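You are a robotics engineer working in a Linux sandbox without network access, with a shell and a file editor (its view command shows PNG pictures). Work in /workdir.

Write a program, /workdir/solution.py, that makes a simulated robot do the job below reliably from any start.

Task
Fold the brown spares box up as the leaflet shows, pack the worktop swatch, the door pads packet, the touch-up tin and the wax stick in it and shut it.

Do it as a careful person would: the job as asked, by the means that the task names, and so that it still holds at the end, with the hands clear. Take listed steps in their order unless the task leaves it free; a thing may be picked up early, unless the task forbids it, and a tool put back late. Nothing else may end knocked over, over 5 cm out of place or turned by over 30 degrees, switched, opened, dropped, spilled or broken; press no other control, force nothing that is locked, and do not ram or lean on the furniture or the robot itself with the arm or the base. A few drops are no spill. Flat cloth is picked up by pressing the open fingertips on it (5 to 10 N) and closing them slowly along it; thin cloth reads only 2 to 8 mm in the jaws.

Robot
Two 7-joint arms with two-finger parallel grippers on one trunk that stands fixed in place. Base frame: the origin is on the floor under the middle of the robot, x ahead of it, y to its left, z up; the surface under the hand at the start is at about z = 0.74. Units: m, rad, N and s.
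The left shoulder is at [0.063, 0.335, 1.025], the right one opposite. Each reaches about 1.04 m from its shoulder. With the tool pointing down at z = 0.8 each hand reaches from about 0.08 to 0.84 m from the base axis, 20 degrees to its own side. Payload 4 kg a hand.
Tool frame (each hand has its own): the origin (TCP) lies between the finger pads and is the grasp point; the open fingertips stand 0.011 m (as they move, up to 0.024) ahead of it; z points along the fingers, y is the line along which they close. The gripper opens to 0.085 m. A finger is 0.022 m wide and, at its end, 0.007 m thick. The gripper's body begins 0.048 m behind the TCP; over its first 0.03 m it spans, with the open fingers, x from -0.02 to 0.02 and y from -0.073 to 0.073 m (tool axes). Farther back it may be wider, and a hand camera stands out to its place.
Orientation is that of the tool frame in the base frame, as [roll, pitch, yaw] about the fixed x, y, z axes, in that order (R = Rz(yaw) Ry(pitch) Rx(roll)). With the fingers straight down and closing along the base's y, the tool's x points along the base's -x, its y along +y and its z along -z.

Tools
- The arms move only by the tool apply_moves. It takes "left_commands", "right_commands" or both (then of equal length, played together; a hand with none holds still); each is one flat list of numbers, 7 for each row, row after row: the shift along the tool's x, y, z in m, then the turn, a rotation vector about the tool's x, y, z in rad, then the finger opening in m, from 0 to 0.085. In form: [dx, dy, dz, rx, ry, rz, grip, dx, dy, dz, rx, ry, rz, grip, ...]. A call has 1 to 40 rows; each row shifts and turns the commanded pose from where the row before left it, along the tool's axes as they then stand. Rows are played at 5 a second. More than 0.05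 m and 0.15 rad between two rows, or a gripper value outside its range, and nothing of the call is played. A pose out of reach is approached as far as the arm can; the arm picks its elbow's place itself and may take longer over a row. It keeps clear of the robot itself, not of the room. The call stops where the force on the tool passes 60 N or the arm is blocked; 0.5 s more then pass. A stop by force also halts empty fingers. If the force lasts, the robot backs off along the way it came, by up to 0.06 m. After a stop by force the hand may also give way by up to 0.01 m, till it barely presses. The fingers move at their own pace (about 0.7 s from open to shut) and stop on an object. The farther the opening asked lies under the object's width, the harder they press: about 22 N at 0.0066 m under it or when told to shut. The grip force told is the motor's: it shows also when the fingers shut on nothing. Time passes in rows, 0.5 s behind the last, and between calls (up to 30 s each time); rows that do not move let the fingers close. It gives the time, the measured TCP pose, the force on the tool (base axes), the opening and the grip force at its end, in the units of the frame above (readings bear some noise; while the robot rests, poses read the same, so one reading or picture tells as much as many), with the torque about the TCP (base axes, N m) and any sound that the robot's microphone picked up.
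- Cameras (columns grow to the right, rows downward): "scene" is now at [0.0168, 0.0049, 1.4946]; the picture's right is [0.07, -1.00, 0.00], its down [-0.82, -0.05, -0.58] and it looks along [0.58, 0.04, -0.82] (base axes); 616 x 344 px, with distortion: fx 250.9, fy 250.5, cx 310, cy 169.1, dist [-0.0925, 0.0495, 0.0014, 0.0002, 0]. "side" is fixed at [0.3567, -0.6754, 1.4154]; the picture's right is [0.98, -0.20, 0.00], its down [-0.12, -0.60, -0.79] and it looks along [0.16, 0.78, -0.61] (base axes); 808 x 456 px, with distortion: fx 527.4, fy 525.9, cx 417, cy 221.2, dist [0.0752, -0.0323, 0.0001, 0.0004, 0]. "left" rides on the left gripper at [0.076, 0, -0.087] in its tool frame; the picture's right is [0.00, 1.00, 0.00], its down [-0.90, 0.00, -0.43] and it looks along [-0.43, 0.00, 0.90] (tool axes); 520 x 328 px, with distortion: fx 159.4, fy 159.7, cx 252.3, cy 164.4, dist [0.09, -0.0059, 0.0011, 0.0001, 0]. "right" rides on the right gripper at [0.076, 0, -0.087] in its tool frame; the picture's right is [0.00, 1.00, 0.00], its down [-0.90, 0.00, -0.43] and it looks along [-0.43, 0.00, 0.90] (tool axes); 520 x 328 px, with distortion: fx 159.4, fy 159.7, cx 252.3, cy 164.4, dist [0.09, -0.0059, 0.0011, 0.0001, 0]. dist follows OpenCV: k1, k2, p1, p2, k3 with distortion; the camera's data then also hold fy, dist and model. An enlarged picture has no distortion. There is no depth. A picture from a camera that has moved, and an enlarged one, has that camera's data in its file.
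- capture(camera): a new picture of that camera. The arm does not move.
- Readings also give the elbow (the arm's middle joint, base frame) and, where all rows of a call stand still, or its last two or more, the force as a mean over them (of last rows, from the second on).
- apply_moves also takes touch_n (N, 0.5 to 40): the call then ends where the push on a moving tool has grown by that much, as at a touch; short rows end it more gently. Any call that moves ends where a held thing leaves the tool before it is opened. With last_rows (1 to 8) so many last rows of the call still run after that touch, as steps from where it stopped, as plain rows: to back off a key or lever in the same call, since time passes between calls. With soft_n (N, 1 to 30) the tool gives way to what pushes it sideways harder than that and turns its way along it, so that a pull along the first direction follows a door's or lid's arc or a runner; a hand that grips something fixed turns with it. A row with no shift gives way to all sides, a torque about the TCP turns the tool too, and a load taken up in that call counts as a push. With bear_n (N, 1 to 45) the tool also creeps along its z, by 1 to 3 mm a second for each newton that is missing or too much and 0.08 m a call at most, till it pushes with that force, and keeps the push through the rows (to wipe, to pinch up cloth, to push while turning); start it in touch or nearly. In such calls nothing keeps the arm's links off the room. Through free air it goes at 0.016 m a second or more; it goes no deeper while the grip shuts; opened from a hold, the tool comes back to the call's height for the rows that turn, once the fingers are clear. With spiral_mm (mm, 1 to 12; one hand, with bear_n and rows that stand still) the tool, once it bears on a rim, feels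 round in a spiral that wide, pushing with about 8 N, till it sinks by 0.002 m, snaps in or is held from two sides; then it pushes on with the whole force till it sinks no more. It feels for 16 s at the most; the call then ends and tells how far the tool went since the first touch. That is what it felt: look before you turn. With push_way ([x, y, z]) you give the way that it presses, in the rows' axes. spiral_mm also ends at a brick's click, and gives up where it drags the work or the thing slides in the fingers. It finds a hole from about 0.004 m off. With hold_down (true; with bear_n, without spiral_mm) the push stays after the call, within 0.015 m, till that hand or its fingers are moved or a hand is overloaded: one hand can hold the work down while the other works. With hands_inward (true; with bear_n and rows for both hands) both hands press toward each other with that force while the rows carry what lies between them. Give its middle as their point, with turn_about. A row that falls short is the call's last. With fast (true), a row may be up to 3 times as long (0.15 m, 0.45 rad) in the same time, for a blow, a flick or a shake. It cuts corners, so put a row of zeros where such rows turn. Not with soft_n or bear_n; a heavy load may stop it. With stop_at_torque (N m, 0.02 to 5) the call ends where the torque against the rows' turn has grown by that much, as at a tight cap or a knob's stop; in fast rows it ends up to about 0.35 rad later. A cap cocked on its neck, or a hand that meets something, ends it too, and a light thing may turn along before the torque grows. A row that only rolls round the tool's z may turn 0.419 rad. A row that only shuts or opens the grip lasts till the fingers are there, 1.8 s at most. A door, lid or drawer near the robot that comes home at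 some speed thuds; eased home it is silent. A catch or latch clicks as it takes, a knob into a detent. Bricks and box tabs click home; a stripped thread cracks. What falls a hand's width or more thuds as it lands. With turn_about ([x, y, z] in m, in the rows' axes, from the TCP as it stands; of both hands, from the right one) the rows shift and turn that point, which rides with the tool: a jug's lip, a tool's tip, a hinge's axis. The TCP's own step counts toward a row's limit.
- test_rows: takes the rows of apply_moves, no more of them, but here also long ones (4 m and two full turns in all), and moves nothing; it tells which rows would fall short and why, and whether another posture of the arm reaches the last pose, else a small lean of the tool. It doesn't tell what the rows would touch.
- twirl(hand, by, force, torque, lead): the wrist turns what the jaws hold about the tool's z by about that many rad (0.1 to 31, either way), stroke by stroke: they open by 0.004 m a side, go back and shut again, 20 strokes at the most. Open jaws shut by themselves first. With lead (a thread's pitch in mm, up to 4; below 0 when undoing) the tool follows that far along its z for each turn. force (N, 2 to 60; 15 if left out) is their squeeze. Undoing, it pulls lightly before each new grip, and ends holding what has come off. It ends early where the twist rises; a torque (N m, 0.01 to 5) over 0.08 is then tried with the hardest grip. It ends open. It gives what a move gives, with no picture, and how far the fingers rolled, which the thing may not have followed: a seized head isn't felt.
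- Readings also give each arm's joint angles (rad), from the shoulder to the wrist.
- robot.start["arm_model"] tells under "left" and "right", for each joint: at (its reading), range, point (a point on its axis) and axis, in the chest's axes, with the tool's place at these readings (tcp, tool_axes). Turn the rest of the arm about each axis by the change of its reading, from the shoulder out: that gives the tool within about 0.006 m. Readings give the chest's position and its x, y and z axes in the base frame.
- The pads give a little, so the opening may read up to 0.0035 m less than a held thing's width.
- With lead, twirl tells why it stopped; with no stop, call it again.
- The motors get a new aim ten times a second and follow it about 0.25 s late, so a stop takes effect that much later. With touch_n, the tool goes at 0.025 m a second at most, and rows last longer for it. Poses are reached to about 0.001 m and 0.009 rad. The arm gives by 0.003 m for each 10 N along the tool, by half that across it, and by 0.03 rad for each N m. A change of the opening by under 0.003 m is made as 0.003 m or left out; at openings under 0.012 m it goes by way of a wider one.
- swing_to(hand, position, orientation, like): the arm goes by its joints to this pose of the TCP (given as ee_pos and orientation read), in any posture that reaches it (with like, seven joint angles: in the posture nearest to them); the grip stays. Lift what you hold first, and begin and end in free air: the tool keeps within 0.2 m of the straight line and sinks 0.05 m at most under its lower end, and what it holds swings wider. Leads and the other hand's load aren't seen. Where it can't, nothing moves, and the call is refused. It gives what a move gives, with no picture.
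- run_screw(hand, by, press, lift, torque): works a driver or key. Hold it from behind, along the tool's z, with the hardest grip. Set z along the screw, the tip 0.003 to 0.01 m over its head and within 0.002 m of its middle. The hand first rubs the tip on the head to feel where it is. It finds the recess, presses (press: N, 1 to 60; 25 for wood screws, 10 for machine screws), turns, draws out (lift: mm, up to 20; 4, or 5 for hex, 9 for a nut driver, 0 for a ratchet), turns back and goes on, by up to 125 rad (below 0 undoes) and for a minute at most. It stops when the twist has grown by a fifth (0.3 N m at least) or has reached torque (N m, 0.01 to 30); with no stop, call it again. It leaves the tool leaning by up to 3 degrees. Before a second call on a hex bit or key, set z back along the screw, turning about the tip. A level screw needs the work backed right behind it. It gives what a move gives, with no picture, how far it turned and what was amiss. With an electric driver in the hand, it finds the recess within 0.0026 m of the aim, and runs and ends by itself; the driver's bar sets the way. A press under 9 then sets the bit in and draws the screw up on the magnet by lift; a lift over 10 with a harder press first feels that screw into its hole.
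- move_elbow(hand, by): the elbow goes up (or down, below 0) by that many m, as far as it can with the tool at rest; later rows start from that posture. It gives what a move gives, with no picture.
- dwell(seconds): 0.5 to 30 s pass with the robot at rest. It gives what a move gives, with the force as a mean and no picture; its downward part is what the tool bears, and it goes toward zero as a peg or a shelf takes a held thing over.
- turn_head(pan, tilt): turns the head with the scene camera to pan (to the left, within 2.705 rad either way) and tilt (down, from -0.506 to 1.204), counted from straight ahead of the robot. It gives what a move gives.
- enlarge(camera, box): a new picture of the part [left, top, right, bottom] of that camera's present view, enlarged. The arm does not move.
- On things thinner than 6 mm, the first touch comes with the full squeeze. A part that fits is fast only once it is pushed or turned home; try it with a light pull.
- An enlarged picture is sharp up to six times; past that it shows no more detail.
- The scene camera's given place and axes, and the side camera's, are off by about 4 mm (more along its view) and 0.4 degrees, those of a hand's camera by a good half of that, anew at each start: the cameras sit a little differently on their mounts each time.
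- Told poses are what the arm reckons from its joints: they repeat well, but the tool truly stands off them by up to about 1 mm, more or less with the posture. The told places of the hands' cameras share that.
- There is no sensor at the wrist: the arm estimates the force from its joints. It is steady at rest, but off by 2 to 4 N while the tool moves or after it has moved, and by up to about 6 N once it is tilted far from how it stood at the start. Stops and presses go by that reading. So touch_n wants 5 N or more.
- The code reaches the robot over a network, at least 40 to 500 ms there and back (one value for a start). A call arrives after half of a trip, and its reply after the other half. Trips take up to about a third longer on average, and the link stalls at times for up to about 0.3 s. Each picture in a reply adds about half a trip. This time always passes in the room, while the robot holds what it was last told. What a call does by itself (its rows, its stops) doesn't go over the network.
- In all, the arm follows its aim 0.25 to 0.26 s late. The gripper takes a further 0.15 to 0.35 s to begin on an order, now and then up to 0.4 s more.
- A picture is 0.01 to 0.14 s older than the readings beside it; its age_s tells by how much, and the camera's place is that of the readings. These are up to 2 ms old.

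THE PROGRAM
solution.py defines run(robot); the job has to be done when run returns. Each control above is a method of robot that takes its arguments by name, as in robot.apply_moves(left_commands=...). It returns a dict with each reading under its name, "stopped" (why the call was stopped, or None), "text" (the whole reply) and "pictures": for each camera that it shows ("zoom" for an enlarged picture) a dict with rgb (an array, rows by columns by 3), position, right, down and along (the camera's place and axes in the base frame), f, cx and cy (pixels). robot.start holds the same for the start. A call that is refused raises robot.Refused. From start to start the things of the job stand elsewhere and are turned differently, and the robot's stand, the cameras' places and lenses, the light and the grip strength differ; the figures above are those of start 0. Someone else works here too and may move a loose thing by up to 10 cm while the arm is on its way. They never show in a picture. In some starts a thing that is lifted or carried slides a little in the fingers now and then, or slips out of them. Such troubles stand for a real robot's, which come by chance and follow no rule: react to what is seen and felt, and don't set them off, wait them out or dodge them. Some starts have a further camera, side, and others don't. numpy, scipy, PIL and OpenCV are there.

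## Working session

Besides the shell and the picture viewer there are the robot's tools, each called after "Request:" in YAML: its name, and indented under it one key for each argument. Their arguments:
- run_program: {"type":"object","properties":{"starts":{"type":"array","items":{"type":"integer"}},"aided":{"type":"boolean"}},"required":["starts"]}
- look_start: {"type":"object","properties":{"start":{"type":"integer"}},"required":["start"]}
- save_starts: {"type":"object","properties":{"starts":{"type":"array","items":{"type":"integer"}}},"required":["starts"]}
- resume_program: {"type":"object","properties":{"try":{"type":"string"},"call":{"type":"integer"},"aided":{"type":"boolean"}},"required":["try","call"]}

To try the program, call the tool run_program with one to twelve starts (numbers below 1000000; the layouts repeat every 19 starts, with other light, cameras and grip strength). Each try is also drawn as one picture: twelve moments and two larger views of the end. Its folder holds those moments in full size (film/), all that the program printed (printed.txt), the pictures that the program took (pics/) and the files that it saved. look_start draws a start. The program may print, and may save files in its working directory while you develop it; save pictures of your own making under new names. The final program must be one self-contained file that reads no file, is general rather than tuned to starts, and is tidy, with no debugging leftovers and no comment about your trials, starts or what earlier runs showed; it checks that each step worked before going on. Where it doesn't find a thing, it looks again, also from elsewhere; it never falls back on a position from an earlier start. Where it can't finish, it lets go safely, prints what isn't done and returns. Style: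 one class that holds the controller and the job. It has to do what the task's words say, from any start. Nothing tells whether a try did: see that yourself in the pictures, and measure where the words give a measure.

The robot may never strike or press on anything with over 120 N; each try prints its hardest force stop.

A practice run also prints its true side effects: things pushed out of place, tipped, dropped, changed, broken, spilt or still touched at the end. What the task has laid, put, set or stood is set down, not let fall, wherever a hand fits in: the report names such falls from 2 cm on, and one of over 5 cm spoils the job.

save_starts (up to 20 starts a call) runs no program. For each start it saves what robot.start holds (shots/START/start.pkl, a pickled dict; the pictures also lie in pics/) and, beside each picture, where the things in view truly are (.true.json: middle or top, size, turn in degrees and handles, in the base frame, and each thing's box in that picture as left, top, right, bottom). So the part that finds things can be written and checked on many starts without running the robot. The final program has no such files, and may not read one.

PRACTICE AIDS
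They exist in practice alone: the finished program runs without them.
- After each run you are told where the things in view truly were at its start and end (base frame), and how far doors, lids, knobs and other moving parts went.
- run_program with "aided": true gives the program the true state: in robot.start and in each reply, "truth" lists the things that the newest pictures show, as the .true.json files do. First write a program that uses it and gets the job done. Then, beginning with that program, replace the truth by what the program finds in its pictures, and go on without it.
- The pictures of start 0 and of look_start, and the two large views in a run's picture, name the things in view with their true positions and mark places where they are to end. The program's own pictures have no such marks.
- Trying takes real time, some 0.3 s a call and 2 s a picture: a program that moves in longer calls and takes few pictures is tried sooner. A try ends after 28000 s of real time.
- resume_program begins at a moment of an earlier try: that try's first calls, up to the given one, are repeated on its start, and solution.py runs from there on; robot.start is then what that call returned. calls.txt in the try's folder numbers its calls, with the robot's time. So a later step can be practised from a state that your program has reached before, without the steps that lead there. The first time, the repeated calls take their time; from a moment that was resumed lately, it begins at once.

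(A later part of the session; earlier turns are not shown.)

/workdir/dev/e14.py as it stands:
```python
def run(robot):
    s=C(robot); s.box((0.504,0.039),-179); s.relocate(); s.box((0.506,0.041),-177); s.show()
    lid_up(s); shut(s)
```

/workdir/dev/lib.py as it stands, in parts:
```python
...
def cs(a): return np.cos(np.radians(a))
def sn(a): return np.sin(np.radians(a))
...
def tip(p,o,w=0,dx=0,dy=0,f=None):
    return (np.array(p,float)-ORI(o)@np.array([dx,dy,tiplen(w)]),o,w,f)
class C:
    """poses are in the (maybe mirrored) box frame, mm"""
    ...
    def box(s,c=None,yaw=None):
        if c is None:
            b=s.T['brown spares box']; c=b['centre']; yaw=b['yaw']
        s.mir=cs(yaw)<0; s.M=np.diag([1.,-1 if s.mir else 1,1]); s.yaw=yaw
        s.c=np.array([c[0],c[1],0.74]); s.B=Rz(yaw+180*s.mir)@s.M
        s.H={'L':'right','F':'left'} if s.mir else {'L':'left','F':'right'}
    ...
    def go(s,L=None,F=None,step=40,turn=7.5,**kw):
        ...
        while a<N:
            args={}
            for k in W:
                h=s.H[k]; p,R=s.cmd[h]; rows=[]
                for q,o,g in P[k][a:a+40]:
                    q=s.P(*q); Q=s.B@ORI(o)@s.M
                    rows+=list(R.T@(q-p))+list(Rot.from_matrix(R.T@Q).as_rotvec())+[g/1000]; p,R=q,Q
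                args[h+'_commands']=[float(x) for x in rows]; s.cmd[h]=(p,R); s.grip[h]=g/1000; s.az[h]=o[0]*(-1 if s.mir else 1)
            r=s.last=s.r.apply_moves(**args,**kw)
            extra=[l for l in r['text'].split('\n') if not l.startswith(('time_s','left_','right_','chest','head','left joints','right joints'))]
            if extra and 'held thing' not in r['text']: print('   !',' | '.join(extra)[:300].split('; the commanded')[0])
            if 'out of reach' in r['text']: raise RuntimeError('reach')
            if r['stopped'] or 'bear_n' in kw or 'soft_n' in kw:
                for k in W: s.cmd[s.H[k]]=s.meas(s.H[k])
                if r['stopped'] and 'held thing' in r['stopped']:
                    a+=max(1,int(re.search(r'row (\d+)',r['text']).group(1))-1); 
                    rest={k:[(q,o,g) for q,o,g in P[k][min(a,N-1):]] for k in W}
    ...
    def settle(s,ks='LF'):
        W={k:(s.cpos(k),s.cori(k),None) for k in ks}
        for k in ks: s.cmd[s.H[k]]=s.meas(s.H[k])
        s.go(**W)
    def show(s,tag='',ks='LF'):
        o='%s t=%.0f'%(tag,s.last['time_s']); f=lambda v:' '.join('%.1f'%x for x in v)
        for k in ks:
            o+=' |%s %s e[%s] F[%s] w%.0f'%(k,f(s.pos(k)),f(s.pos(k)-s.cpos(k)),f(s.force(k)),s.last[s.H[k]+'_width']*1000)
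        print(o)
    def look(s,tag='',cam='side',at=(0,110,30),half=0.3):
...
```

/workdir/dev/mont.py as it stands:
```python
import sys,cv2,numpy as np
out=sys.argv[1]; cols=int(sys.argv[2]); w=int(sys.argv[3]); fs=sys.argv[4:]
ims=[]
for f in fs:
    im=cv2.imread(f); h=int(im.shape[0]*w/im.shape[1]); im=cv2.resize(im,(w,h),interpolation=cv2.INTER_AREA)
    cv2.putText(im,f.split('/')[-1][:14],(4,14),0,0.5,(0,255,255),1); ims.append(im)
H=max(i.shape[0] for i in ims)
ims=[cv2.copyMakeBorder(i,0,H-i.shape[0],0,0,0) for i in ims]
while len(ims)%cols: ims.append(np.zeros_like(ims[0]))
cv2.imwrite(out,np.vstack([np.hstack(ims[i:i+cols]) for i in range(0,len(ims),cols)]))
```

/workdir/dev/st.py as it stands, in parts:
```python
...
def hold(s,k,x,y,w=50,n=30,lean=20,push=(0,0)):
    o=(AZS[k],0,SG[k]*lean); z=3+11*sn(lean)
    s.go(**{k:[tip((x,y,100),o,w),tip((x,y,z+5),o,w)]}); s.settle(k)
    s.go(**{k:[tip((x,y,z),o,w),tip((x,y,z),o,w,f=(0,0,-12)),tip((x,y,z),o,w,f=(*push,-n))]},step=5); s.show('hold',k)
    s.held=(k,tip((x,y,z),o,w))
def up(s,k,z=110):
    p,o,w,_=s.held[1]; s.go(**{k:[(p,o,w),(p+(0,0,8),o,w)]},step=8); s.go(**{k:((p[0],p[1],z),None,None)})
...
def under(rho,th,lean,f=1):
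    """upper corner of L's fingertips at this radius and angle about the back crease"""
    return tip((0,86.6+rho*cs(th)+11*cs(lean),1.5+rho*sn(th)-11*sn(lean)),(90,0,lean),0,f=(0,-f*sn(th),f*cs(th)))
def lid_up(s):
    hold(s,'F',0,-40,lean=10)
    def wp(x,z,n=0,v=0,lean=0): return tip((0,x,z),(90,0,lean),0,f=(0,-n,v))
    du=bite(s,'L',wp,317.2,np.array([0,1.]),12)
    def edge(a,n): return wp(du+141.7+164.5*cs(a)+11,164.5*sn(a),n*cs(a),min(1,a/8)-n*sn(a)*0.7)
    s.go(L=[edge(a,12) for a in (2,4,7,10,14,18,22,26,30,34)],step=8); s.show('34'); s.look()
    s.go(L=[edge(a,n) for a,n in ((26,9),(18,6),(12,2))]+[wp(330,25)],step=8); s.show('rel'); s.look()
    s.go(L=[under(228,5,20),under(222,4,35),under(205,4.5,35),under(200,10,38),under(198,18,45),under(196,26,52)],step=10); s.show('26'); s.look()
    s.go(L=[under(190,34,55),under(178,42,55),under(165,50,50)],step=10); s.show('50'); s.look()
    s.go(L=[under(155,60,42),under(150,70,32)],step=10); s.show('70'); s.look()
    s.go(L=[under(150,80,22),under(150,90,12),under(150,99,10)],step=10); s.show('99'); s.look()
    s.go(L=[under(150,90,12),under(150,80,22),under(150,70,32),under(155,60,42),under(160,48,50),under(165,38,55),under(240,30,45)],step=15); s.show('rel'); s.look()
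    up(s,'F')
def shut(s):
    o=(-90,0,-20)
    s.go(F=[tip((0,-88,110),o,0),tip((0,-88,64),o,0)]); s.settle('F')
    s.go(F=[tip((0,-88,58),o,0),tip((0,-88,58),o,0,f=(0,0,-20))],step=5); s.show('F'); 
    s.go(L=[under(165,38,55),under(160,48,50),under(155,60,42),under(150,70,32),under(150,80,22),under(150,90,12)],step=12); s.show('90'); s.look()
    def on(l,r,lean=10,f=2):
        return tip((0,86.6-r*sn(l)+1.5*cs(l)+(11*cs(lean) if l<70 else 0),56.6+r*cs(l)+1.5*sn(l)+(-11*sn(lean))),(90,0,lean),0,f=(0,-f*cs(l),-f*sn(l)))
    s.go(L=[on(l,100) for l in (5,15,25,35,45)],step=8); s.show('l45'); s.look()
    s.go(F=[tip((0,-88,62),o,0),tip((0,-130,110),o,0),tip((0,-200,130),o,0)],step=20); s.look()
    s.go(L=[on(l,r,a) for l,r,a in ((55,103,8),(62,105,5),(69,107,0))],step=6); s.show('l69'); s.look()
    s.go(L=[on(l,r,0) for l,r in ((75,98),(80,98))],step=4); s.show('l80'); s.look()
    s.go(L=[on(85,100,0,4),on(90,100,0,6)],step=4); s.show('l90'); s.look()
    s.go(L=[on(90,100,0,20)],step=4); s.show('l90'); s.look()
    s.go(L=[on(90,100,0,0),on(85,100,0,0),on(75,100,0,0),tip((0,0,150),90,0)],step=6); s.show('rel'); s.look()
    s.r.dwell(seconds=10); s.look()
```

```bash
cd /workdir/runs/036_start14; cut -c1-200 printed.txt | head -22; cd pics; python /workdir/dev/mont.py /tmp/m.png 3 520 $(ls *zoom.png | tail -15 | head -9)
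```

```text
  LOOK  [ 2.03 -1.96  2.  ] -2 t0 FLAP=100 TOP=91 far_be=84 far_side=89 far_wing=100 nr_be=81 nr_side=89 nr_wing=99
 t=305 |L -64.5 338.7 145.4 e[0.0 0.0 0.0] F[-0.5 1.2 0.5] w0 |F -1.5 157.0 109.6 e[0.0 0.0 0.0] F[1.7 0.5 -0.6] w50
hold t=312 |F -1.4 -43.5 24.0 e[4.3 3.8 16.9] F[0.6 1.5 28.4] w52
bite t=318 |L -0.3 316.3 24.4 e[-0.1 7.7 0.8] F[-2.4 11.2 5.1] w0 |F -1.3 -43.5 24.0 e[4.4 3.8 16.9] F[0.6 1.2 28.4] w52
34 t=322 |L -0.0 286.8 116.3 e[0.8 5.7 2.1] F[-0.3 8.6 4.0] w0 |F -1.5 -43.9 24.1 e[4.3 3.4 17.0] F[0.4 0.8 28.5] w53
  LOOK  [ 0.05 -1.    1.  ] 0 t0 FLAP=104 FRONT=90 INNER=89 TOP=91 far_fe=90 far_side=89 far_wing=100 lid=34 nr_side=89 nr_wing=99
rel t=325 |L -1.1 329.3 48.8 e[-1.1 -0.7 -0.2] F[-1.1 -2.1 1.3] w0 |F -1.5 -43.9 24.1 e[4.3 3.4 17.0] F[0.2 0.7 28.6] w53
  LOOK  [ 0.05 -1.    1.  ] 0 t0 FLAP=100 FRONT=90 INNER=89 TOP=91 far_fe=90 far_side=89 far_wing=100 lid=11 nr_side=89 nr_wing=99
26 t=329 |L -0.7 287.5 93.7 e[-0.8 -0.6 -0.3] F[0.4 0.6 -0.6] w0 |F -1.5 -43.9 24.1 e[4.3 3.4 17.0] F[0.2 0.8 28.7] w53
  LOOK  [ 0.05 -1.    1.  ] 0 t0 FLAP=100 FRONT=90 INNER=89 TOP=91 far_side=89 far_wing=100 lid=25 nr_be=81 nr_side=89 nr_wing=99
50 t=332 |L -0.3 217.2 134.4 e[-0.4 -0.3 -0.9] F[-0.2 1.4 -0.2] w0 |F -1.5 -43.9 24.1 e[4.3 3.4 17.0] F[0.3 0.8 28.6] w53
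  LOOK  [ 0.05 -1.    1.  ] 0 t0 FLAP=100 FRONT=90 INNER=89 TOP=91 far_fe=90 far_side=89 far_wing=100 lid=46 nr_side=89 nr_wing=99
70 t=334 |L 0.4 159.1 156.4 e[0.3 -0.1 -0.8] F[-0.3 0.6 -0.7] w0 |F -1.5 -44.0 24.1 e[4.3 3.3 17.0] F[0.5 0.9 28.8] w53
  LOOK  [ 0.05 -1.    1.  ] 0 t0 FLAP=100 FRONT=90 INNER=89 TOP=91 far_side=89 far_wing=100 lid=71 nr_be=81 nr_side=89 nr_wing=99
99 t=337 |L 0.8 77.0 171.3 e[0.8 -0.5 -0.1] F[0.6 3.8 1.3] w0 |F -1.5 -44.0 24.1 e[4.3 3.3 17.0] F[0.4 0.8 28.7] w53
  LOOK  [ 0.05 -1.    1.  ] 0 t0 FLAP=100 FRONT=90 INNER=89 TOP=91 far_side=89 far_wing=104 lid=84 nr_be=137 nr_side=89 nr_wing=104
rel t=342 |L -0.4 318.0 130.2 e[-0.6 -0.8 -1.0] F[-1.3 -1.1 -0.7] w0 |F -1.5 -44.0 24.1 e[4.3 3.3 17.0] F[0.4 0.5 28.6] w53
  LOOK  [ 0.05 -1.    1.  ] 0 t0 FLAP=100 FRONT=90 INNER=89 TOP=91 far_be=84 far_fe=90 far_side=89 lid=39 nr_be=81 nr_side=89
F t=349 |L -0.4 317.8 129.9 e[-0.6 -1.0 -1.3] F[-1.7 -0.7 -0.2] w0 |F -1.0 -96.1 79.5 e[2.9 2.1 10.5] F[2.8 1.3 17.1] w0
90 t=354 |L 1.6 101.4 171.5 e[1.6 -0.2 -1.3] F[-0.9 3.1 1.6] w0 |F -1.1 -97.3 79.3 e[2.7 0.9 10.3] F[1.5 -0.9 17.6] w0
  LOOK  [ 0.05 -1.    3.  ] 0 t1 BACK=30 FLAP=100 FRONT=90 INNER=89 TOP=91 far_side=89 far_wing=100 lid=82 nr_side=89 nr_wing=99
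l45 t=358 |L 1.8 30.6 148.2 e[2.1 -0.5 -1.1] F[-0.3 0.7 1.9] w0 |F -1.1 -96.5 79.4 e[2.7 1.7 10.4] F[1.7 0.1 17.5] w0
```

View /tmp/m.png

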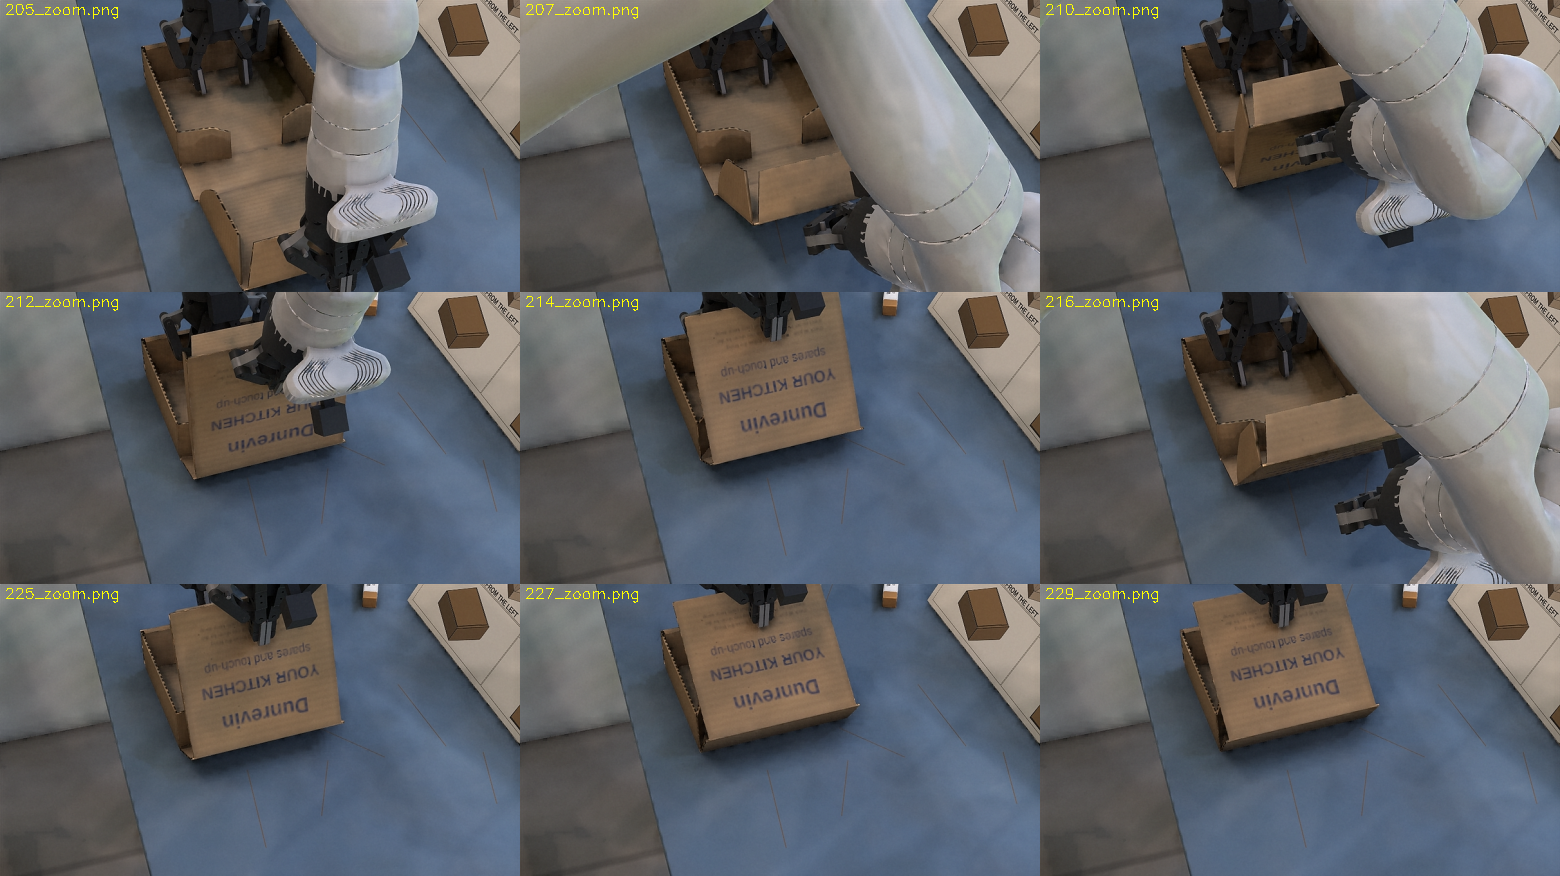

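```bash
cd /workdir
python - <<'E'
t=open('dev/st.py').read()
a=t.index('def lid_up(s):'); b=t.index('def shut(s):')
t=t[:a]+'''def lid_up(s,top=75):
    hold(s,'F',0,-10,lean=25)
    def flap(b,lean,w=0,t=0):
        root=np.array([86.6+218.1*cs(b),1.5+218.1*sn(b)]); p=root+12*np.array([sn(lean),cs(lean)])
        return tip((0,*p),(0,0,lean),w,f=(0,t*cs(b)-1.2*sn(b)*(t>0),t*sn(b)+1.2*cs(b)*(t>0)))
    s.go(L=[tip((0,300,90),0,40),flap(0,-8,40)],step=25); s.settle('L')
    s.go(L=[flap(0,-8,0)]*5); s.show('pinch'); s.look()
    for bs in ((3,7,12,18,24,30),(38,45,52,60),(68,top)):
        s.go(L=[flap(b,-8-b*0.4,0,3) for b in bs],step=12); s.show('b%d'%bs[-1]); s.look()
    s.r.dwell(seconds=3)
    s.go(L=[flap(b,-8-min(top*0.4,b),0) for b in np.linspace(top,32,6)],step=15); s.show('down'); s.look()
    p=flap(32,-38,45); s.go(L=[p]*4+[(p[0]+(0,-35,55),p[1],45),(p[0]+(0,0,100),(0,0,-10),45)],step=15); s.look('rel')
    s.go(L=tip((0,370,250),(90,0,20),0)); s.look('rel'); up(s,'F')
'''+t[b:]
t=t.replace("s.go(L=[under(165,38,55),under(160,48,50),under(155,60,42),under(150,70,32),under(150,80,22),under(150,90,12)],step=12); s.show('90'); s.look()",
"""s.go(L=[under(270,35,40),under(250,22,45),under(190,24,52)],step=20)
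    s.go(L=[under(175,35,55),under(160,45,55),under(150,55,55)],step=12); s.show('55'); s.look()
    s.go(L=[under(115,62,55),under(95,70,50),under(95,80,40),under(95,90,30)],step=10); s.show('90'); s.look()""")
t=t.replace("s.go(L=[on(l,100) for l in (5,15,25,35,45)],step=8)","s.go(L=[on(l,r,a) for l,r,a in ((5,42,28),(15,48,22),(25,56,15),(35,66,10),(45,76,10))],step=8)")
t=t.replace("((55,103,8),(62,105,5),(69,107,0))","((55,86,8),(62,94,5),(69,102,0))")
open('dev/st.py','w').write(t)
E
cat dev/lib.py dev/st.py dev/e14.py > solution.py
```

```text
(no output)
```

Request:
resume_program:
  try: "runs/034_start14"
  call: 152
  aided: true

```text
start 14: the program ran to its end; ended at 388 s after 49 calls; force stops 0; side effects: spares box lid is still touched; picture: runs/037_start14/film.png
truly, at the start (base frame, m): brown spares box middle [0.471, 0.035, 0.741], turned -176.0 degrees; worktop swatch middle [0.468, 0.37, 0.75], turned -162.0 degrees; brown spares box inside top [0.471, 0.033, 0.743], turned -176.0 degrees; door pads packet middle [0.54, -0.441, 0.75], turned -119.0 degrees; touch-up tin middle [0.597, 0.271, 0.753], turned -119.0 degrees; wax stick middle [0.755, 0.199, 0.749], turned 65.0 degrees; brown spares box back wall middle [0.478, -0.079, 0.741], turned to -0.0 degrees (shut 90.0, open 0.0); brown spares box right back ear middle [0.359, -0.085, 0.741], turned to 0.0 degrees (shut 90.0, open 0.0); brown spares box lid middle [0.485, -0.188, 0.741], turned to 0.0 degrees (shut 90.0, open 0.0); brown spares box right lid wing middle [0.377, -0.198, 0.741], turned to 0.0 degrees (shut 90.0, open 0.0); brown spares box left back ear middle [0.597, -0.07, 0.741], turned to 0.0 degrees (shut 90.0, open 0.0); brown spares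 box right side middle [0.352, 0.027, 0.741], turned to -0.0 degrees (shut 90.0, open 0.0); brown spares box left lid wing middle [0.594, -0.185, 0.741], turned to 0.0 degrees (shut 90.0, open 0.0); brown spares box inner wall middle [0.46, 0.21, 0.741], turned to -0.0 degrees (shut 90.0, open 0.0); brown spares box wall top middle [0.462, 0.18, 0.741], turned to -0.0 degrees (shut 90.0, open 0.0); brown spares box left side middle [0.59, 0.042, 0.741], turned to 0.0 degrees (shut 90.0, open 0.0)
truly, at the end (base frame, m): brown spares box middle [0.501, 0.142, 0.741], turned -177.0 degrees; worktop swatch middle [0.468, 0.37, 0.75], turned -162.0 degrees; brown spares box inside top [0.501, 0.14, 0.743], turned -177.0 degrees; door pads packet middle [0.54, -0.441, 0.75], turned -119.0 degrees; touch-up tin middle [0.597, 0.271, 0.753], turned -119.0 degrees; wax stick middle [0.755, 0.199, 0.749], turned 65.0 degrees; brown spares box lid middle [0.506, 0.049, 0.867], turned to 46.4 degrees (shut 90.0, open 0.0); brown spares box lid flap middle [0.504, 0.092, 0.937], turned to 96.2 degrees (shut 90.0, open 0.0); brown spares box left lid wing middle [0.588, 0.074, 0.865], turned to 99.9 degrees (shut 90.0, open 0.0); brown spares box wall top middle [0.497, 0.225, 0.797], turned to 89.5 degrees (shut 90.0, open 0.0); brown spares box right lid wing middle [0.421, 0.066, 0.865], turned to 98.7 degrees (shut 90.0, open 0.0); brown spares box front wall middle [0.497, 0.228, 0.769], turned to 89.5 degrees (shut 90.0, open 0.0); brown spares box inner wall middle [0.497, 0.221, 0.769], turned to 89.8 degrees (shut 90.0, open 0.0); brown spares box back wall middle [0.506, 0.041, 0.765], turned to 59.2 degrees (shut 90.0, open 0.0); brown spares box left back ear middle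 [0.568, 0.06, 0.769], turned to 87.4 degrees (shut 90.0, open 0.0); brown spares box right back ear middle [0.443, 0.054, 0.769], turned to 87.4 degrees (shut 90.0, open 0.0)
truly, parts that move: brown spares box back wall turns from 90 (shut) to 0 (open) degrees: -0 at the start, -0 to 90.5 on the way, 59.2 at the end; brown spares box right back ear turns from 90 (shut) to 0 (open) degrees: 0 at the start, 0 to 90.1 on the way, 87.4 at the end; brown spares box lid turns from 90 (shut) to 0 (open) degrees: 0 at the start, 0 to 73.3 on the way, 46.4 at the end; brown spares box right lid wing turns from 90 (shut) to 0 (open) degrees: 0 at the start, 0 to 98.9 on the way, 98.7 at the end; brown spares box left back ear turns from 90 (shut) to 0 (open) degrees: 0 at the start, 0 to 90.1 on the way, 87.4 at the end; brown spares box right side turns from 90 (shut) to 0 (open) degrees: -0 at the start, -0 to 89.4 on the way, 89.2 at the end; brown spares box left lid wing turns from 90 (shut) to 0 (open) degrees: 0 at the start, 0 to 100.1 on the way, 99.9 at the end; brown spares box inner wall turns from 90 (shut) to 0 (open) degrees: -0 at the start, -0 to 89.8 on the way, 89.8 at the end
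 nr_side=89
  LOOK rel [0. 0. 1.] 1 t0 BACK=27 FLAP=96 FRONT=90 INNER=90 TOP=90 far_be=84 far_fe=90 far_side=89 nr_be=83 nr_side=89
F t=349 |L 0.1 377.2 272.5 e[0.1 -1.0 -0.0] F[-0.8 -0.1 -0.4] w0 |F -0.1 -96.4 79.2 e[3.7 1.8 10.2] F[2.7 0.0 16.5] w0
55 t=356 |L -0.3 198.1 129.4 e[-0.4 0.1 -0.1] F[-1.0 1.3 -0.2] w0 |F -0.3 -99.2 79.2 e[3.5 -1.0 10.2] F[1.5 -3.6 16.8] w0
  LOOK  [ 0.21 -3.99  1.  ] 0 t0 FLAP=96 FRONT=90 INNER=90 TOP=90 far_fe=90 far_side=89 far_wing=100 lid=5 nr_side=89 nr_wing=99
90 t=359 |L -0.5 108.2 112.0 e[-0.5 0.8 0.1] F[0.2 1.4 -0.4] w0 |F -0.3 -99.2 79.2 e[3.5 -1.0 10.2] F[1.7 -3.0 16.4] w0
  LOOK  [ 0.21 -3.99  1.  ] 0 t0 BACK=86 FLAP=96 FRONT=90 INNER=90 TOP=90 far_be=89 far_wing=100 lid=6 nr_be=89 nr_wing=99
l45 t=362 |L 0.9 49.0 132.2 e[1.2 0.9 -0.2] F[-2.1 3.2 -0.3] w0 |F -0.3 -99.0 79.2 e[3.5 -0.9 10.2] F[0.4 -3.6 18.2] w0
  LOOK  [ 0.21 -3.99  1.  ] 0 t0 BACK=90 FLAP=96 FRONT=90 INNER=90 TOP=90 far_be=90 far_wing=100 lid=43 nr_fe=91 nr_wing=99
  LOOK  [-0.68 -6.04  1.  ] 0 t0 BACK=90 FLAP=96 TOP=90 far_be=90 far_side=89 far_wing=100 lid=42 nr_be=90 nr_side=89 nr_wing=99
l69 t=366 |L 0.7 2.7 116.9 e[1.1 0.1 -0.4] F[0.4 1.5 4.0] w0 |F -0.2 -207.6 153.9 e[-0.2 0.6 1.4] F[1.1 1.7 -1.1] w0
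  LOOK  [ -1.53 -47.14   1.  ] 0 t0 BACK=90 FLAP=96 TOP=90 far_be=90 far_side=89 far_wing=100 lid=54 nr_be=90 nr_side=89 nr_wing=99
l80 t=369 |L 0.7 -9.5 98.0 e[1.1 0.1 0.2] F[-2.0 1.9 7.2] w0 |F -0.3 -207.5 153.9 e[-0.3 0.7 1.4] F[1.2 1.9 -1.1] w0
  LOOK  [ -1.27 -52.14   1.  ] 0 t0 BACK=90 FLAP=96 TOP=90 far_be=90 far_side=89 far_wing=100 lid=73 nr_be=90 nr_side=89 nr_wing=99
l90 t=370 |L 2.1 -10.9 97.4 e[3.3 1.5 19.6] F[-9.1 9.4 36.1] w0 |F -0.7 -207.2 154.1 e[-0.7 1.0 1.6] F[1.2 1.7 -1.0] w0
  LOOK  [  0.83 -54.03   1.  ] 0 t0 BACK=90 FLAP=96 TOP=90 far_be=90 far_side=89 far_wing=100 lid=73 nr_be=90 nr_side=89 nr_wing=99
l90 t=372 |L 1.9 -10.7 97.1 e[6.0 -0.6 29.2] F[-8.8 10.2 48.4] w0 |F -0.8 -207.2 154.2 e[-0.8 1.0 1.7] F[1.2 1.8 -0.9] w0
  LOOK  [  0.83 -54.03   1.  ] 0 t0 BACK=90 FLAP=96 TOP=90 far_be=90 far_side=89 far_wing=100 lid=73 nr_be=90 nr_side=89 nr_wing=99
rel t=377 |L 0.9 -0.3 172.1 e[0.9 -0.3 -1.9] F[-0.7 0.7 1.9] w0 |F 0.1 -207.5 153.7 e[0.1 0.7 1.2] F[1.2 1.7 -1.0] w0
  LOOK  [   0.29 -101.12    1.  ] 0 t0 BACK=59 FLAP=96 FRONT=90 INNER=90 TOP=90 far_be=87 far_wing=100 lid=46 nr_be=87 nr_wing=99
  LOOK  [   0.29 -101.12    1.  ] 0 t0 BACK=59 FLAP=96 FRONT=90 INNER=90 TOP=90 far_be=87 far_wing=100 lid=46 nr_be=87 nr_wing=99
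```

```bash
cd /workdir/runs/037_start14; cut -c1-200 printed.txt | head -16; cd pics; python /workdir/dev/mont.py /tmp/m.png 3 520 $(ls *zoom.png | tail -11 | head -9); grep -n "" ../calls.txt | tail -50 | awk '{printf "%s ",$0}' | sed 's/[0-9]*://g; s/apply_moves/m/g; s/enlarge/e/g; s/ s / /g'
```

```text
  LOOK  [ 2.03 -1.96  2.  ] -2 t0 FLAP=100 TOP=91 far_be=84 far_side=89 far_wing=100 nr_be=81 nr_side=89 nr_wing=99
 t=305 |L -64.5 338.7 145.4 e[0.0 0.0 0.0] F[-0.5 1.2 0.5] w0 |F -1.5 157.0 109.6 e[0.0 0.0 0.0] F[1.7 0.5 -0.6] w50
hold t=312 |F -2.0 -19.2 25.1 e[3.8 3.6 17.4] F[1.6 2.7 30.3] w53
pinch t=318 |L -0.5 299.6 37.1 e[-0.5 -0.1 -0.0] F[0.1 0.9 2.2] w3 |F -1.9 -19.3 25.1 e[3.9 3.5 17.4] F[1.5 2.5 30.2] w53
  LOOK  [0. 0. 1.] 0 t0 FLAP=98 FRONT=90 INNER=89 TOP=91 far_fe=90 far_side=89 far_wing=100 nr_side=89 nr_wing=99
b30 t=321 |L -0.3 262.2 145.1 e[-0.9 -2.3 -0.6] F[0.9 -3.1 -3.7] w3 |F -2.0 -19.3 25.1 e[3.8 3.5 17.4] F[1.8 2.8 30.2] w53
  LOOK  [0. 0. 1.] 0 t0 FLAP=77 FRONT=90 INNER=89 TOP=91 far_side=89 far_wing=100 lid=11 nr_be=81 nr_side=89 nr_wing=99
b60 t=325 |L 0.3 174.3 222.0 e[-0.4 -2.3 -0.8] F[3.1 -0.1 -1.5] w3 |F -2.0 -19.3 25.1 e[3.8 3.5 17.4] F[0.8 2.3 31.5] w53
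  LOOK  [0. 0. 1.] 0 t0 BACK=53 FLAP=59 FRONT=90 INNER=90 TOP=90 far_be=87 far_side=89 lid=10 nr_be=87 nr_side=89
b75 t=326 |L 0.7 118.7 241.1 e[0.0 -1.6 -1.5] F[2.5 1.2 -2.2] w3 |F -2.1 -19.2 25.1 e[3.7 3.6 17.4] F[0.4 2.5 30.4] w53
  LOOK  [0. 0. 1.] 1 t0 BACK=68 FLAP=50 FRONT=90 INNER=90 TOP=90 far_be=88 far_side=89 lid=10 nr_be=88 nr_side=89
down t=334 |L -0.8 249.1 146.4 e[-0.8 -0.3 1.0] F[-0.3 1.1 3.7] w3 |F -2.1 -19.3 25.1 e[3.7 3.5 17.4] F[0.6 2.2 30.4] w53
  LOOK  [0. 0. 1.] 1 t0 FLAP=96 FRONT=90 INNER=90 TOP=90 far_side=89 far_wing=100 lid=3 nr_be=84 nr_side=89 nr_wing=99
  LOOK rel [0. 0. 1.] 1 t0 BACK=27 FLAP=96 FRONT=90 INNER=90 TOP=90 far_be=84 far_fe=90 far_side=89 nr_be=83 nr_side=89
  LOOK rel [0. 0. 1.] 1 t0 BACK=27 FLAP=96 FRONT=90 INNER=90 TOP=90 far_be=84 far_fe=90 far_side=89 nr_be=83 nr_side=89
F t=349 |L 0.1 377.2 272.5 e[0.1 -1.0 -0.0] F[-0.8 -0.1 -0.4] w0 |F -0.1 -96.4 79.2 e[3.7 1.8 10.2] F[2.7 0.0 16.5] w0
152 305.3 m 153 305.4 capture 154 305.5 e 155 307.7 m 156 309.2 m 157 311.7 m 158 315.8 m 159 316.6 m 160 318.2 m 161 318.2 e 162 321.2 m 163 321.3 e 164 324.6 m 165 324.6 e 166 326.4 m 167 326.5 e 168 330.1 dwell 169 333.9 m 170 334.0 e 171 337.9 m 172 338.0 e 173 342.0 m 174 342.1 e 175 343.5 m 176 344.3 m 177 345.4 m 178 347.0 m 179 347.7 m 180 349.3 m 181 353.4 m 182 356.0 m 183 356.1 e 184 358.9 m 185 358.9 e 186 361.6 m 187 361.6 e 188 364.0 m 189 364.1 e 190 366.5 m 191 366.6 e 192 368.6 m 193 368.7 e 194 370.5 m 195 370.6 e 196 371.8 m 197 371.8 e 198 377.2 m 199 377.3 e 200 387.9 dwell 201 388.0 e 
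```

View /tmp/m.png

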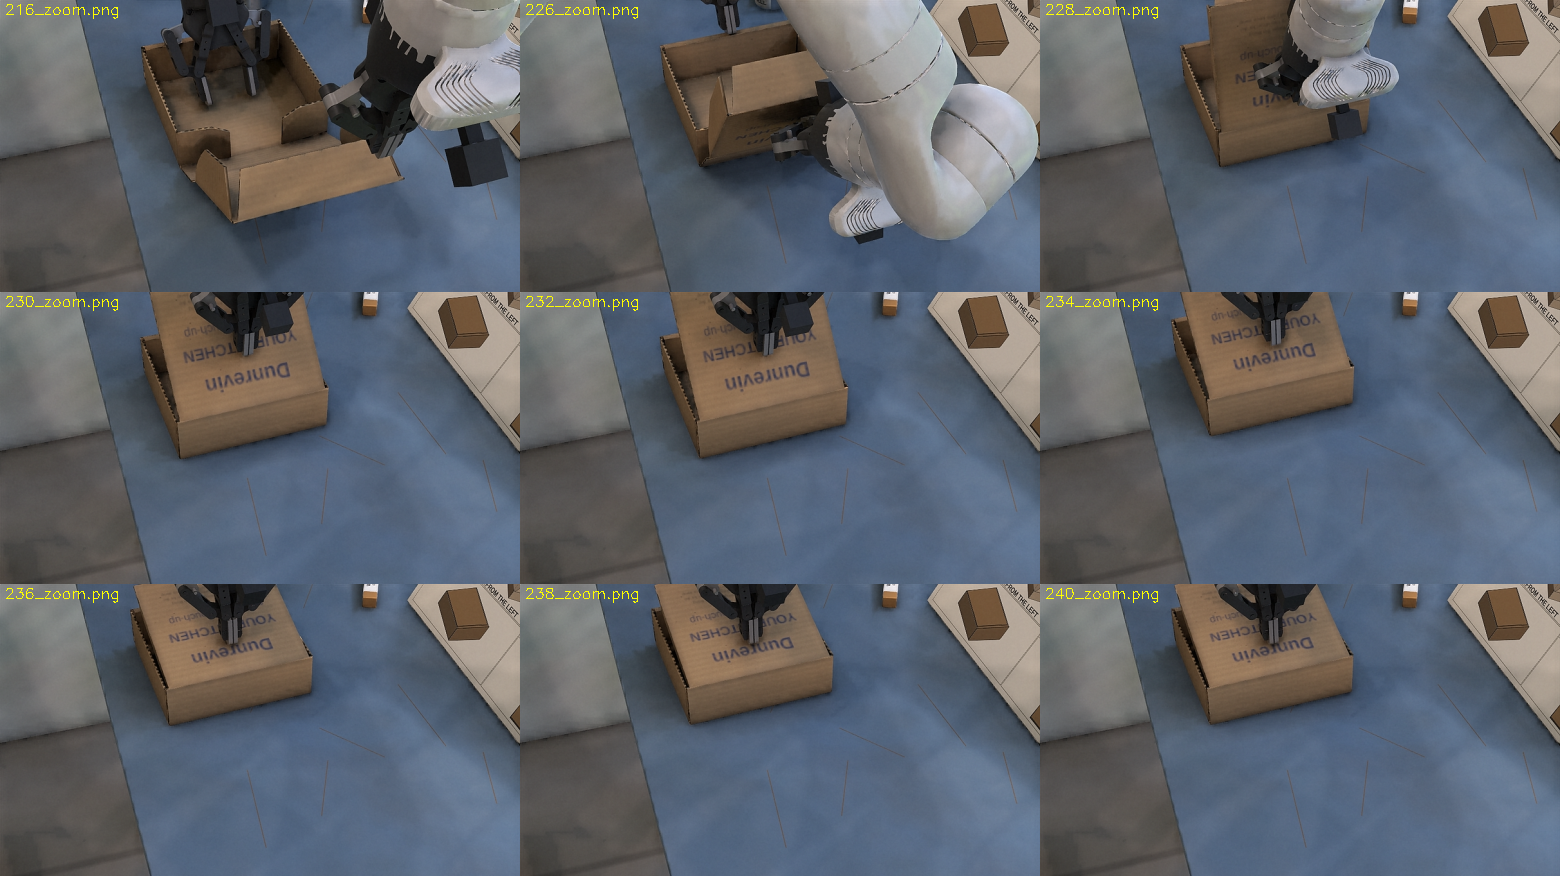

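```bash
cd /workdir
python - <<'E'
t=open('dev/st.py').read()
b=t.index('def shut(s):')
t=t[:b]+'''def shut(s):
    o=(-90,0,-20)
    s.go(F=[tip((0,-85.3,110),o,0),tip((0,-85.3,65),o,0)]); s.settle('F')
    s.go(F=[tip((0,-85.3,59),o,0),tip((0,-85.3,59),o,0,f=(0,0,-22))],step=5); s.show('F'); 
    s.go(L=[under(270,35,40),under(250,22,45),under(190,24,52)],step=20)
    s.go(L=[under(175,35,55),under(160,45,55),under(150,55,55)],step=12); s.show('55')
    s.go(L=[under(115,62,55),under(95,70,50),under(95,80,40),under(95,90,30)],step=10); s.show('90'); s.look()
    def on(l,r,lean=20,f=3):
        k=11 if l+lean<90 else -11*min(1,(l+lean-90)/10)
        return tip((0,86.6-r*sn(l)+1.5*cs(l)+k*cs(lean),56.6+r*cs(l)+1.5*sn(l)-k*sn(lean)),(90,0,lean),0,f=(0,-f*cs(l),-f*sn(l)))
    s.go(L=[on(l,r,a) for l,r,a in ((5,42,28),(15,48,24),(25,54,20),(35,60,16),(45,66,12),(55,72,10))],step=8); s.show('l55'); s.look()
    s.go(L=[on(l,r,10) for l,r in ((62,76),(68,78))],step=4); s.show('l68'); s.look(cam='F')
    s.go(L=[on(l,r,10) for l,r in ((72,78),(75,78))],step=4); s.show('l75'); s.look(cam='F')
    s.go(L=[on(l,r,10) for l,r in ((78,78),(79.9,78))],step=4); s.show('l80'); s.look(cam='F')
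    s.go(F=[tip((0,-87,61),o,0),tip((0,-130,110),o,0),tip((0,-200,130),o,0)],step=20); s.look()
    def top(y,z,f): return tip((0,y,z+11*sn(10)),(90,0,10),0,f=(0,0,-f))
    s.go(L=[top(20,64,4),top(20,58.1,6)],step=4); s.show('l90'); s.look()
    s.go(L=[top(20,58.1,15)],step=4); s.show('l90'); s.look()
    s.go(L=[top(20,58.1,25)],step=4); s.show('l90'); s.look()
    s.go(L=[top(20,58.1,0),top(20,65,0),top(25,90,0),top(60,160,0)],step=6); s.show('rel'); s.look()
    s.r.dwell(seconds=10); s.look()
'''
open('dev/st.py','w').write(t)
E
cat > dev/e14.py <<'E'
def run(robot):
    s=C(robot); s.box((0.506,0.041),-177); s.show()
    shut(s)
E
cat dev/lib.py dev/st.py dev/e14.py > solution.py
```

```text
(no output)
```

Request:
resume_program:
  try: "runs/037_start14"
  call: 176
  aided: true

```text
start 14: the program ran to its end; ended at 389 s after 28 calls; force stops 0; side effects: spares box lid is still touched; picture: runs/038_start14/film.png
truly, at the start (base frame, m): brown spares box middle [0.471, 0.035, 0.741], turned -176.0 degrees; worktop swatch middle [0.468, 0.37, 0.75], turned -162.0 degrees; brown spares box inside top [0.471, 0.033, 0.743], turned -176.0 degrees; door pads packet middle [0.54, -0.441, 0.75], turned -119.0 degrees; touch-up tin middle [0.597, 0.271, 0.753], turned -119.0 degrees; wax stick middle [0.755, 0.199, 0.749], turned 65.0 degrees; brown spares box back wall middle [0.478, -0.079, 0.741], turned to -0.0 degrees (shut 90.0, open 0.0); brown spares box right back ear middle [0.359, -0.085, 0.741], turned to 0.0 degrees (shut 90.0, open 0.0); brown spares box lid middle [0.485, -0.188, 0.741], turned to 0.0 degrees (shut 90.0, open 0.0); brown spares box right lid wing middle [0.377, -0.198, 0.741], turned to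 0.0 degrees (shut 90.0, open 0.0); brown spares box left back ear middle [0.597, -0.07, 0.741], turned to 0.0 degrees (shut 90.0, open 0.0); brown spares box right side middle [0.352, 0.027, 0.741], turned to -0.0 degrees (shut 90.0, open 0.0); brown spares box left lid wing middle [0.594, -0.185, 0.741], turned to 0.0 degrees (shut 90.0, open 0.0); brown spares box inner wall middle [0.46, 0.21, 0.741], turned to -0.0 degrees (shut 90.0, open 0.0); brown spares box wall top middle [0.462, 0.18, 0.741], turned to -0.0 degrees (shut 90.0, open 0.0); brown spares box left side middle [0.59, 0.042, 0.741], turned to 0.0 degrees (shut 90.0, open 0.0)
truly, at the end (base frame, m): brown spares box middle [0.506, 0.042, 0.741], turned -177.0 degrees; worktop swatch middle [0.468, 0.37, 0.75], turned -162.0 degrees; brown spares box inside top [0.506, 0.041, 0.743], turned -177.0 degrees; door pads packet middle [0.54, -0.441, 0.75], turned -119.0 degrees; touch-up tin middle [0.597, 0.271, 0.753], turned -119.0 degrees; wax stick middle [0.755, 0.199, 0.749], turned 65.0 degrees; brown spares box lid flap middle [0.507, 0.028, 0.92], turned to 95.9 degrees (shut 90.0, open 0.0); brown spares box lid middle [0.509, -0.03, 0.862], turned to 56.1 degrees (shut 90.0, open 0.0); brown spares box left lid wing middle [0.592, -0.006, 0.855], turned to 99.9 degrees (shut 90.0, open 0.0); brown spares box right lid wing middle [0.425, -0.014, 0.855], turned to 98.7 degrees (shut 90.0, open 0.0); brown spares box wall top middle [0.502, 0.126, 0.797], turned to 89.6 degrees (shut 90.0, open 0.0); brown spares box back wall middle [0.511, -0.057, 0.766], turned to 62.6 degrees (shut 90.0, open 0.0); brown spares box left back ear middle [0.572, -0.039, 0.769], turned to 87.8 degrees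 (shut 90.0, open 0.0); brown spares box right back ear middle [0.448, -0.045, 0.769], turned to 87.8 degrees (shut 90.0, open 0.0); brown spares box front wall middle [0.502, 0.129, 0.769], turned to 89.5 degrees (shut 90.0, open 0.0); brown spares box inner wall middle [0.502, 0.122, 0.769], turned to 89.7 degrees (shut 90.0, open 0.0)
truly, parts that move: brown spares box back wall turns from 90 (shut) to 0 (open) degrees: -0 at the start, -0 to 90.5 on the way, 62.6 at the end; brown spares box right back ear turns from 90 (shut) to 0 (open) degrees: 0 at the start, 0 to 90 on the way, 87.8 at the end; brown spares box lid turns from 90 (shut) to 0 (open) degrees: 0 at the start, 0 to 93 on the way, 56.1 at the end; brown spares box right lid wing turns from 90 (shut) to 0 (open) degrees: 0 at the start, 0 to 98.9 on the way, 98.7 at the end; brown spares box left back ear turns from 90 (shut) to 0 (open) degrees: 0 at the start, 0 to 90.1 on the way, 87.8 at the end; brown spares box right side turns from 90 (shut) to 0 (open) degrees: -0 at the start, -0 to 89.5 on the way, 89.5 at the end; brown spares box left lid wing turns from 90 (shut) to 0 (open) degrees: 0 at the start, 0 to 100.1 on the way, 99.9 at the end; brown spares box inner wall turns from 90 (shut) to 0 (open) degrees: -0 at the start, -0 to 89.7 on the way, 89.7 at the end
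 |F -1.0 -94.5 80.3 e[3.3 1.2 11.5] F[1.6 -0.2 19.5] w0
90 t=358 |L 0.3 109.3 112.5 e[0.3 1.9 0.6] F[-2.2 2.6 0.8] w0 |F -0.9 -94.7 80.3 e[3.3 1.0 11.5] F[1.9 -0.1 19.5] w0
  LOOK  [ 0.05 -1.    2.  ] 0 t0 BACK=87 FLAP=96 FRONT=90 INNER=90 TOP=90 far_be=89 far_wing=100 lid=6 nr_be=89 nr_wing=99
l55 t=361 |L -0.4 44.3 119.9 e[0.1 1.8 0.5] F[0.2 2.8 2.5] w0 |F -1.0 -94.5 80.3 e[3.3 1.2 11.5] F[0.1 0.1 20.3] w0
  LOOK  [ 0.05 -1.    2.  ] 0 t0 BACK=90 FLAP=96 FRONT=90 INNER=90 TOP=90 far_be=90 far_wing=100 lid=54 nr_be=90 nr_wing=99
l68 t=363 |L -0.4 30.5 108.1 e[0.2 1.1 0.9] F[-1.1 1.2 4.2] w0 |F -1.0 -94.5 80.3 e[3.3 1.2 11.5] F[0.1 0.1 20.3] w0
  LOOK  [ 0.05 -1.    2.  ] 0 t0 BACK=90 FLAP=96 FRONT=90 INNER=90 TOP=90 far_be=90 far_wing=100 lid=68 nr_be=90 nr_wing=99
l75 t=364 |L -0.7 27.4 99.7 e[-0.1 0.9 1.6] F[-0.2 0.4 3.3] w0 |F -1.0 -94.5 80.3 e[3.3 1.2 11.5] F[-0.0 0.2 20.4] w0
  LOOK  [ 0.05 -1.    1.  ] 0 t0 BACK=90 FLAP=102 FRONT=90 INNER=90 TOP=90 far_be=90 far_wing=100 lid=74 nr_be=90 nr_wing=99
l80 t=366 |L -0.9 26.5 93.1 e[-0.3 1.4 1.6] F[0.1 0.6 2.7] w0 |F -1.0 -94.5 80.3 e[3.3 1.2 11.5] F[0.1 0.2 20.3] w0
  LOOK  [ 0.05 -1.    1.  ] 0 t0 BACK=90 FLAP=102 FRONT=90 INNER=90 TOP=90 far_be=90 far_wing=100 lid=79 nr_be=90 nr_wing=99
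  LOOK  [ 0.05 -1.    1.  ] 0 t0 BACK=90 FLAP=97 TOP=90 far_be=90 far_side=89 far_wing=100 lid=80 nr_be=90 nr_side=89 nr_wing=99
l90 t=370 |L 0.0 26.1 81.7 e[1.3 1.1 2.2] F[1.3 -1.4 5.3] w0 |F -0.7 -207.4 153.2 e[-0.7 0.8 0.7] F[1.8 1.9 0.0] w0
  LOOK  [ 0.05 -1.    1.  ] 0 t0 BACK=90 FLAP=96 TOP=90 far_be=90 far_side=89 far_wing=100 lid=92 nr_be=90 nr_side=89 nr_wing=99
l90 t=371 |L -0.1 26.2 81.1 e[3.1 -0.1 7.7] F[1.6 -1.8 13.0] w0 |F -0.8 -207.4 153.3 e[-0.8 0.8 0.8] F[1.8 1.9 0.1] w0
  LOOK  [ 0.05 -1.    1.  ] 0 t0 BACK=90 FLAP=96 TOP=90 far_be=90 far_side=90 far_wing=100 lid=93 nr_be=90 nr_side=90 nr_wing=99
l90 t=372 |L -0.3 26.3 80.9 e[4.9 -1.5 14.3] F[3.5 -3.1 21.0] w0 |F -0.8 -207.5 153.3 e[-0.8 0.7 0.8] F[1.7 1.9 0.1] w0
  LOOK  [ 0.05 -1.    1.  ] 0 t0 BACK=90 FLAP=96 TOP=90 far_be=90 far_side=90 far_wing=100 lid=93 nr_be=90 nr_side=90 nr_wing=99
rel t=378 |L -0.1 65.2 186.2 e[-0.1 1.0 0.7] F[-1.6 0.0 -0.7] w0 |F -0.7 -207.4 153.2 e[-0.7 0.8 0.7] F[1.7 2.0 0.2] w0
  LOOK  [ 0.05 -1.    2.  ] 0 t0 BACK=63 FLAP=96 FRONT=90 INNER=90 TOP=90 far_be=88 far_wing=100 lid=56 nr_be=88 nr_wing=99
  LOOK  [ 0.05 -1.    1.  ] 0 t0 BACK=63 FLAP=96 FRONT=90 INNER=90 TOP=90 far_be=88 far_wing=100 lid=56 nr_be=88 nr_wing=99
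```

```bash
cd /workdir
tail -12 runs/038_start14/calls.txt | tr '\n' ';'
cat > dev/e14.py <<'E'
def run(robot):
    s=C(robot); s.box((0.506,0.041),-177); s.show()
    def top(y,z,f): return tip((0,y,z+11*sn(10)),(90,0,10),0,f=(0,0,-f))
    s.go(L=[top(20,58.1,10)],step=4); s.show('l90'); s.look()
    for i in range(8):
        s.last=s.r.dwell(seconds=30); s.show('',"L")
    for z in (60,62,65,70,80,90): s.go(L=[top(20,z,0)],step=4); s.show('','L'); s.look()
    s.go(L=[top(60,160,0),top(160,260,0)],step=10); s.show('rel'); s.look()
    s.r.dwell(seconds=30); s.look()
E
cat dev/lib.py dev/st.py dev/e14.py > solution.py
```

```text
193 368.1 s apply_moves;194 368.2 s enlarge;195 369.6 s apply_moves;196 369.7 s enlarge;197 370.7 s apply_moves;198 370.7 s enlarge;199 371.8 s apply_moves;200 371.8 s enlarge;201 378.2 s apply_moves;202 378.2 s enlarge;203 388.9 s dwell;204 388.9 s enlarge;
```

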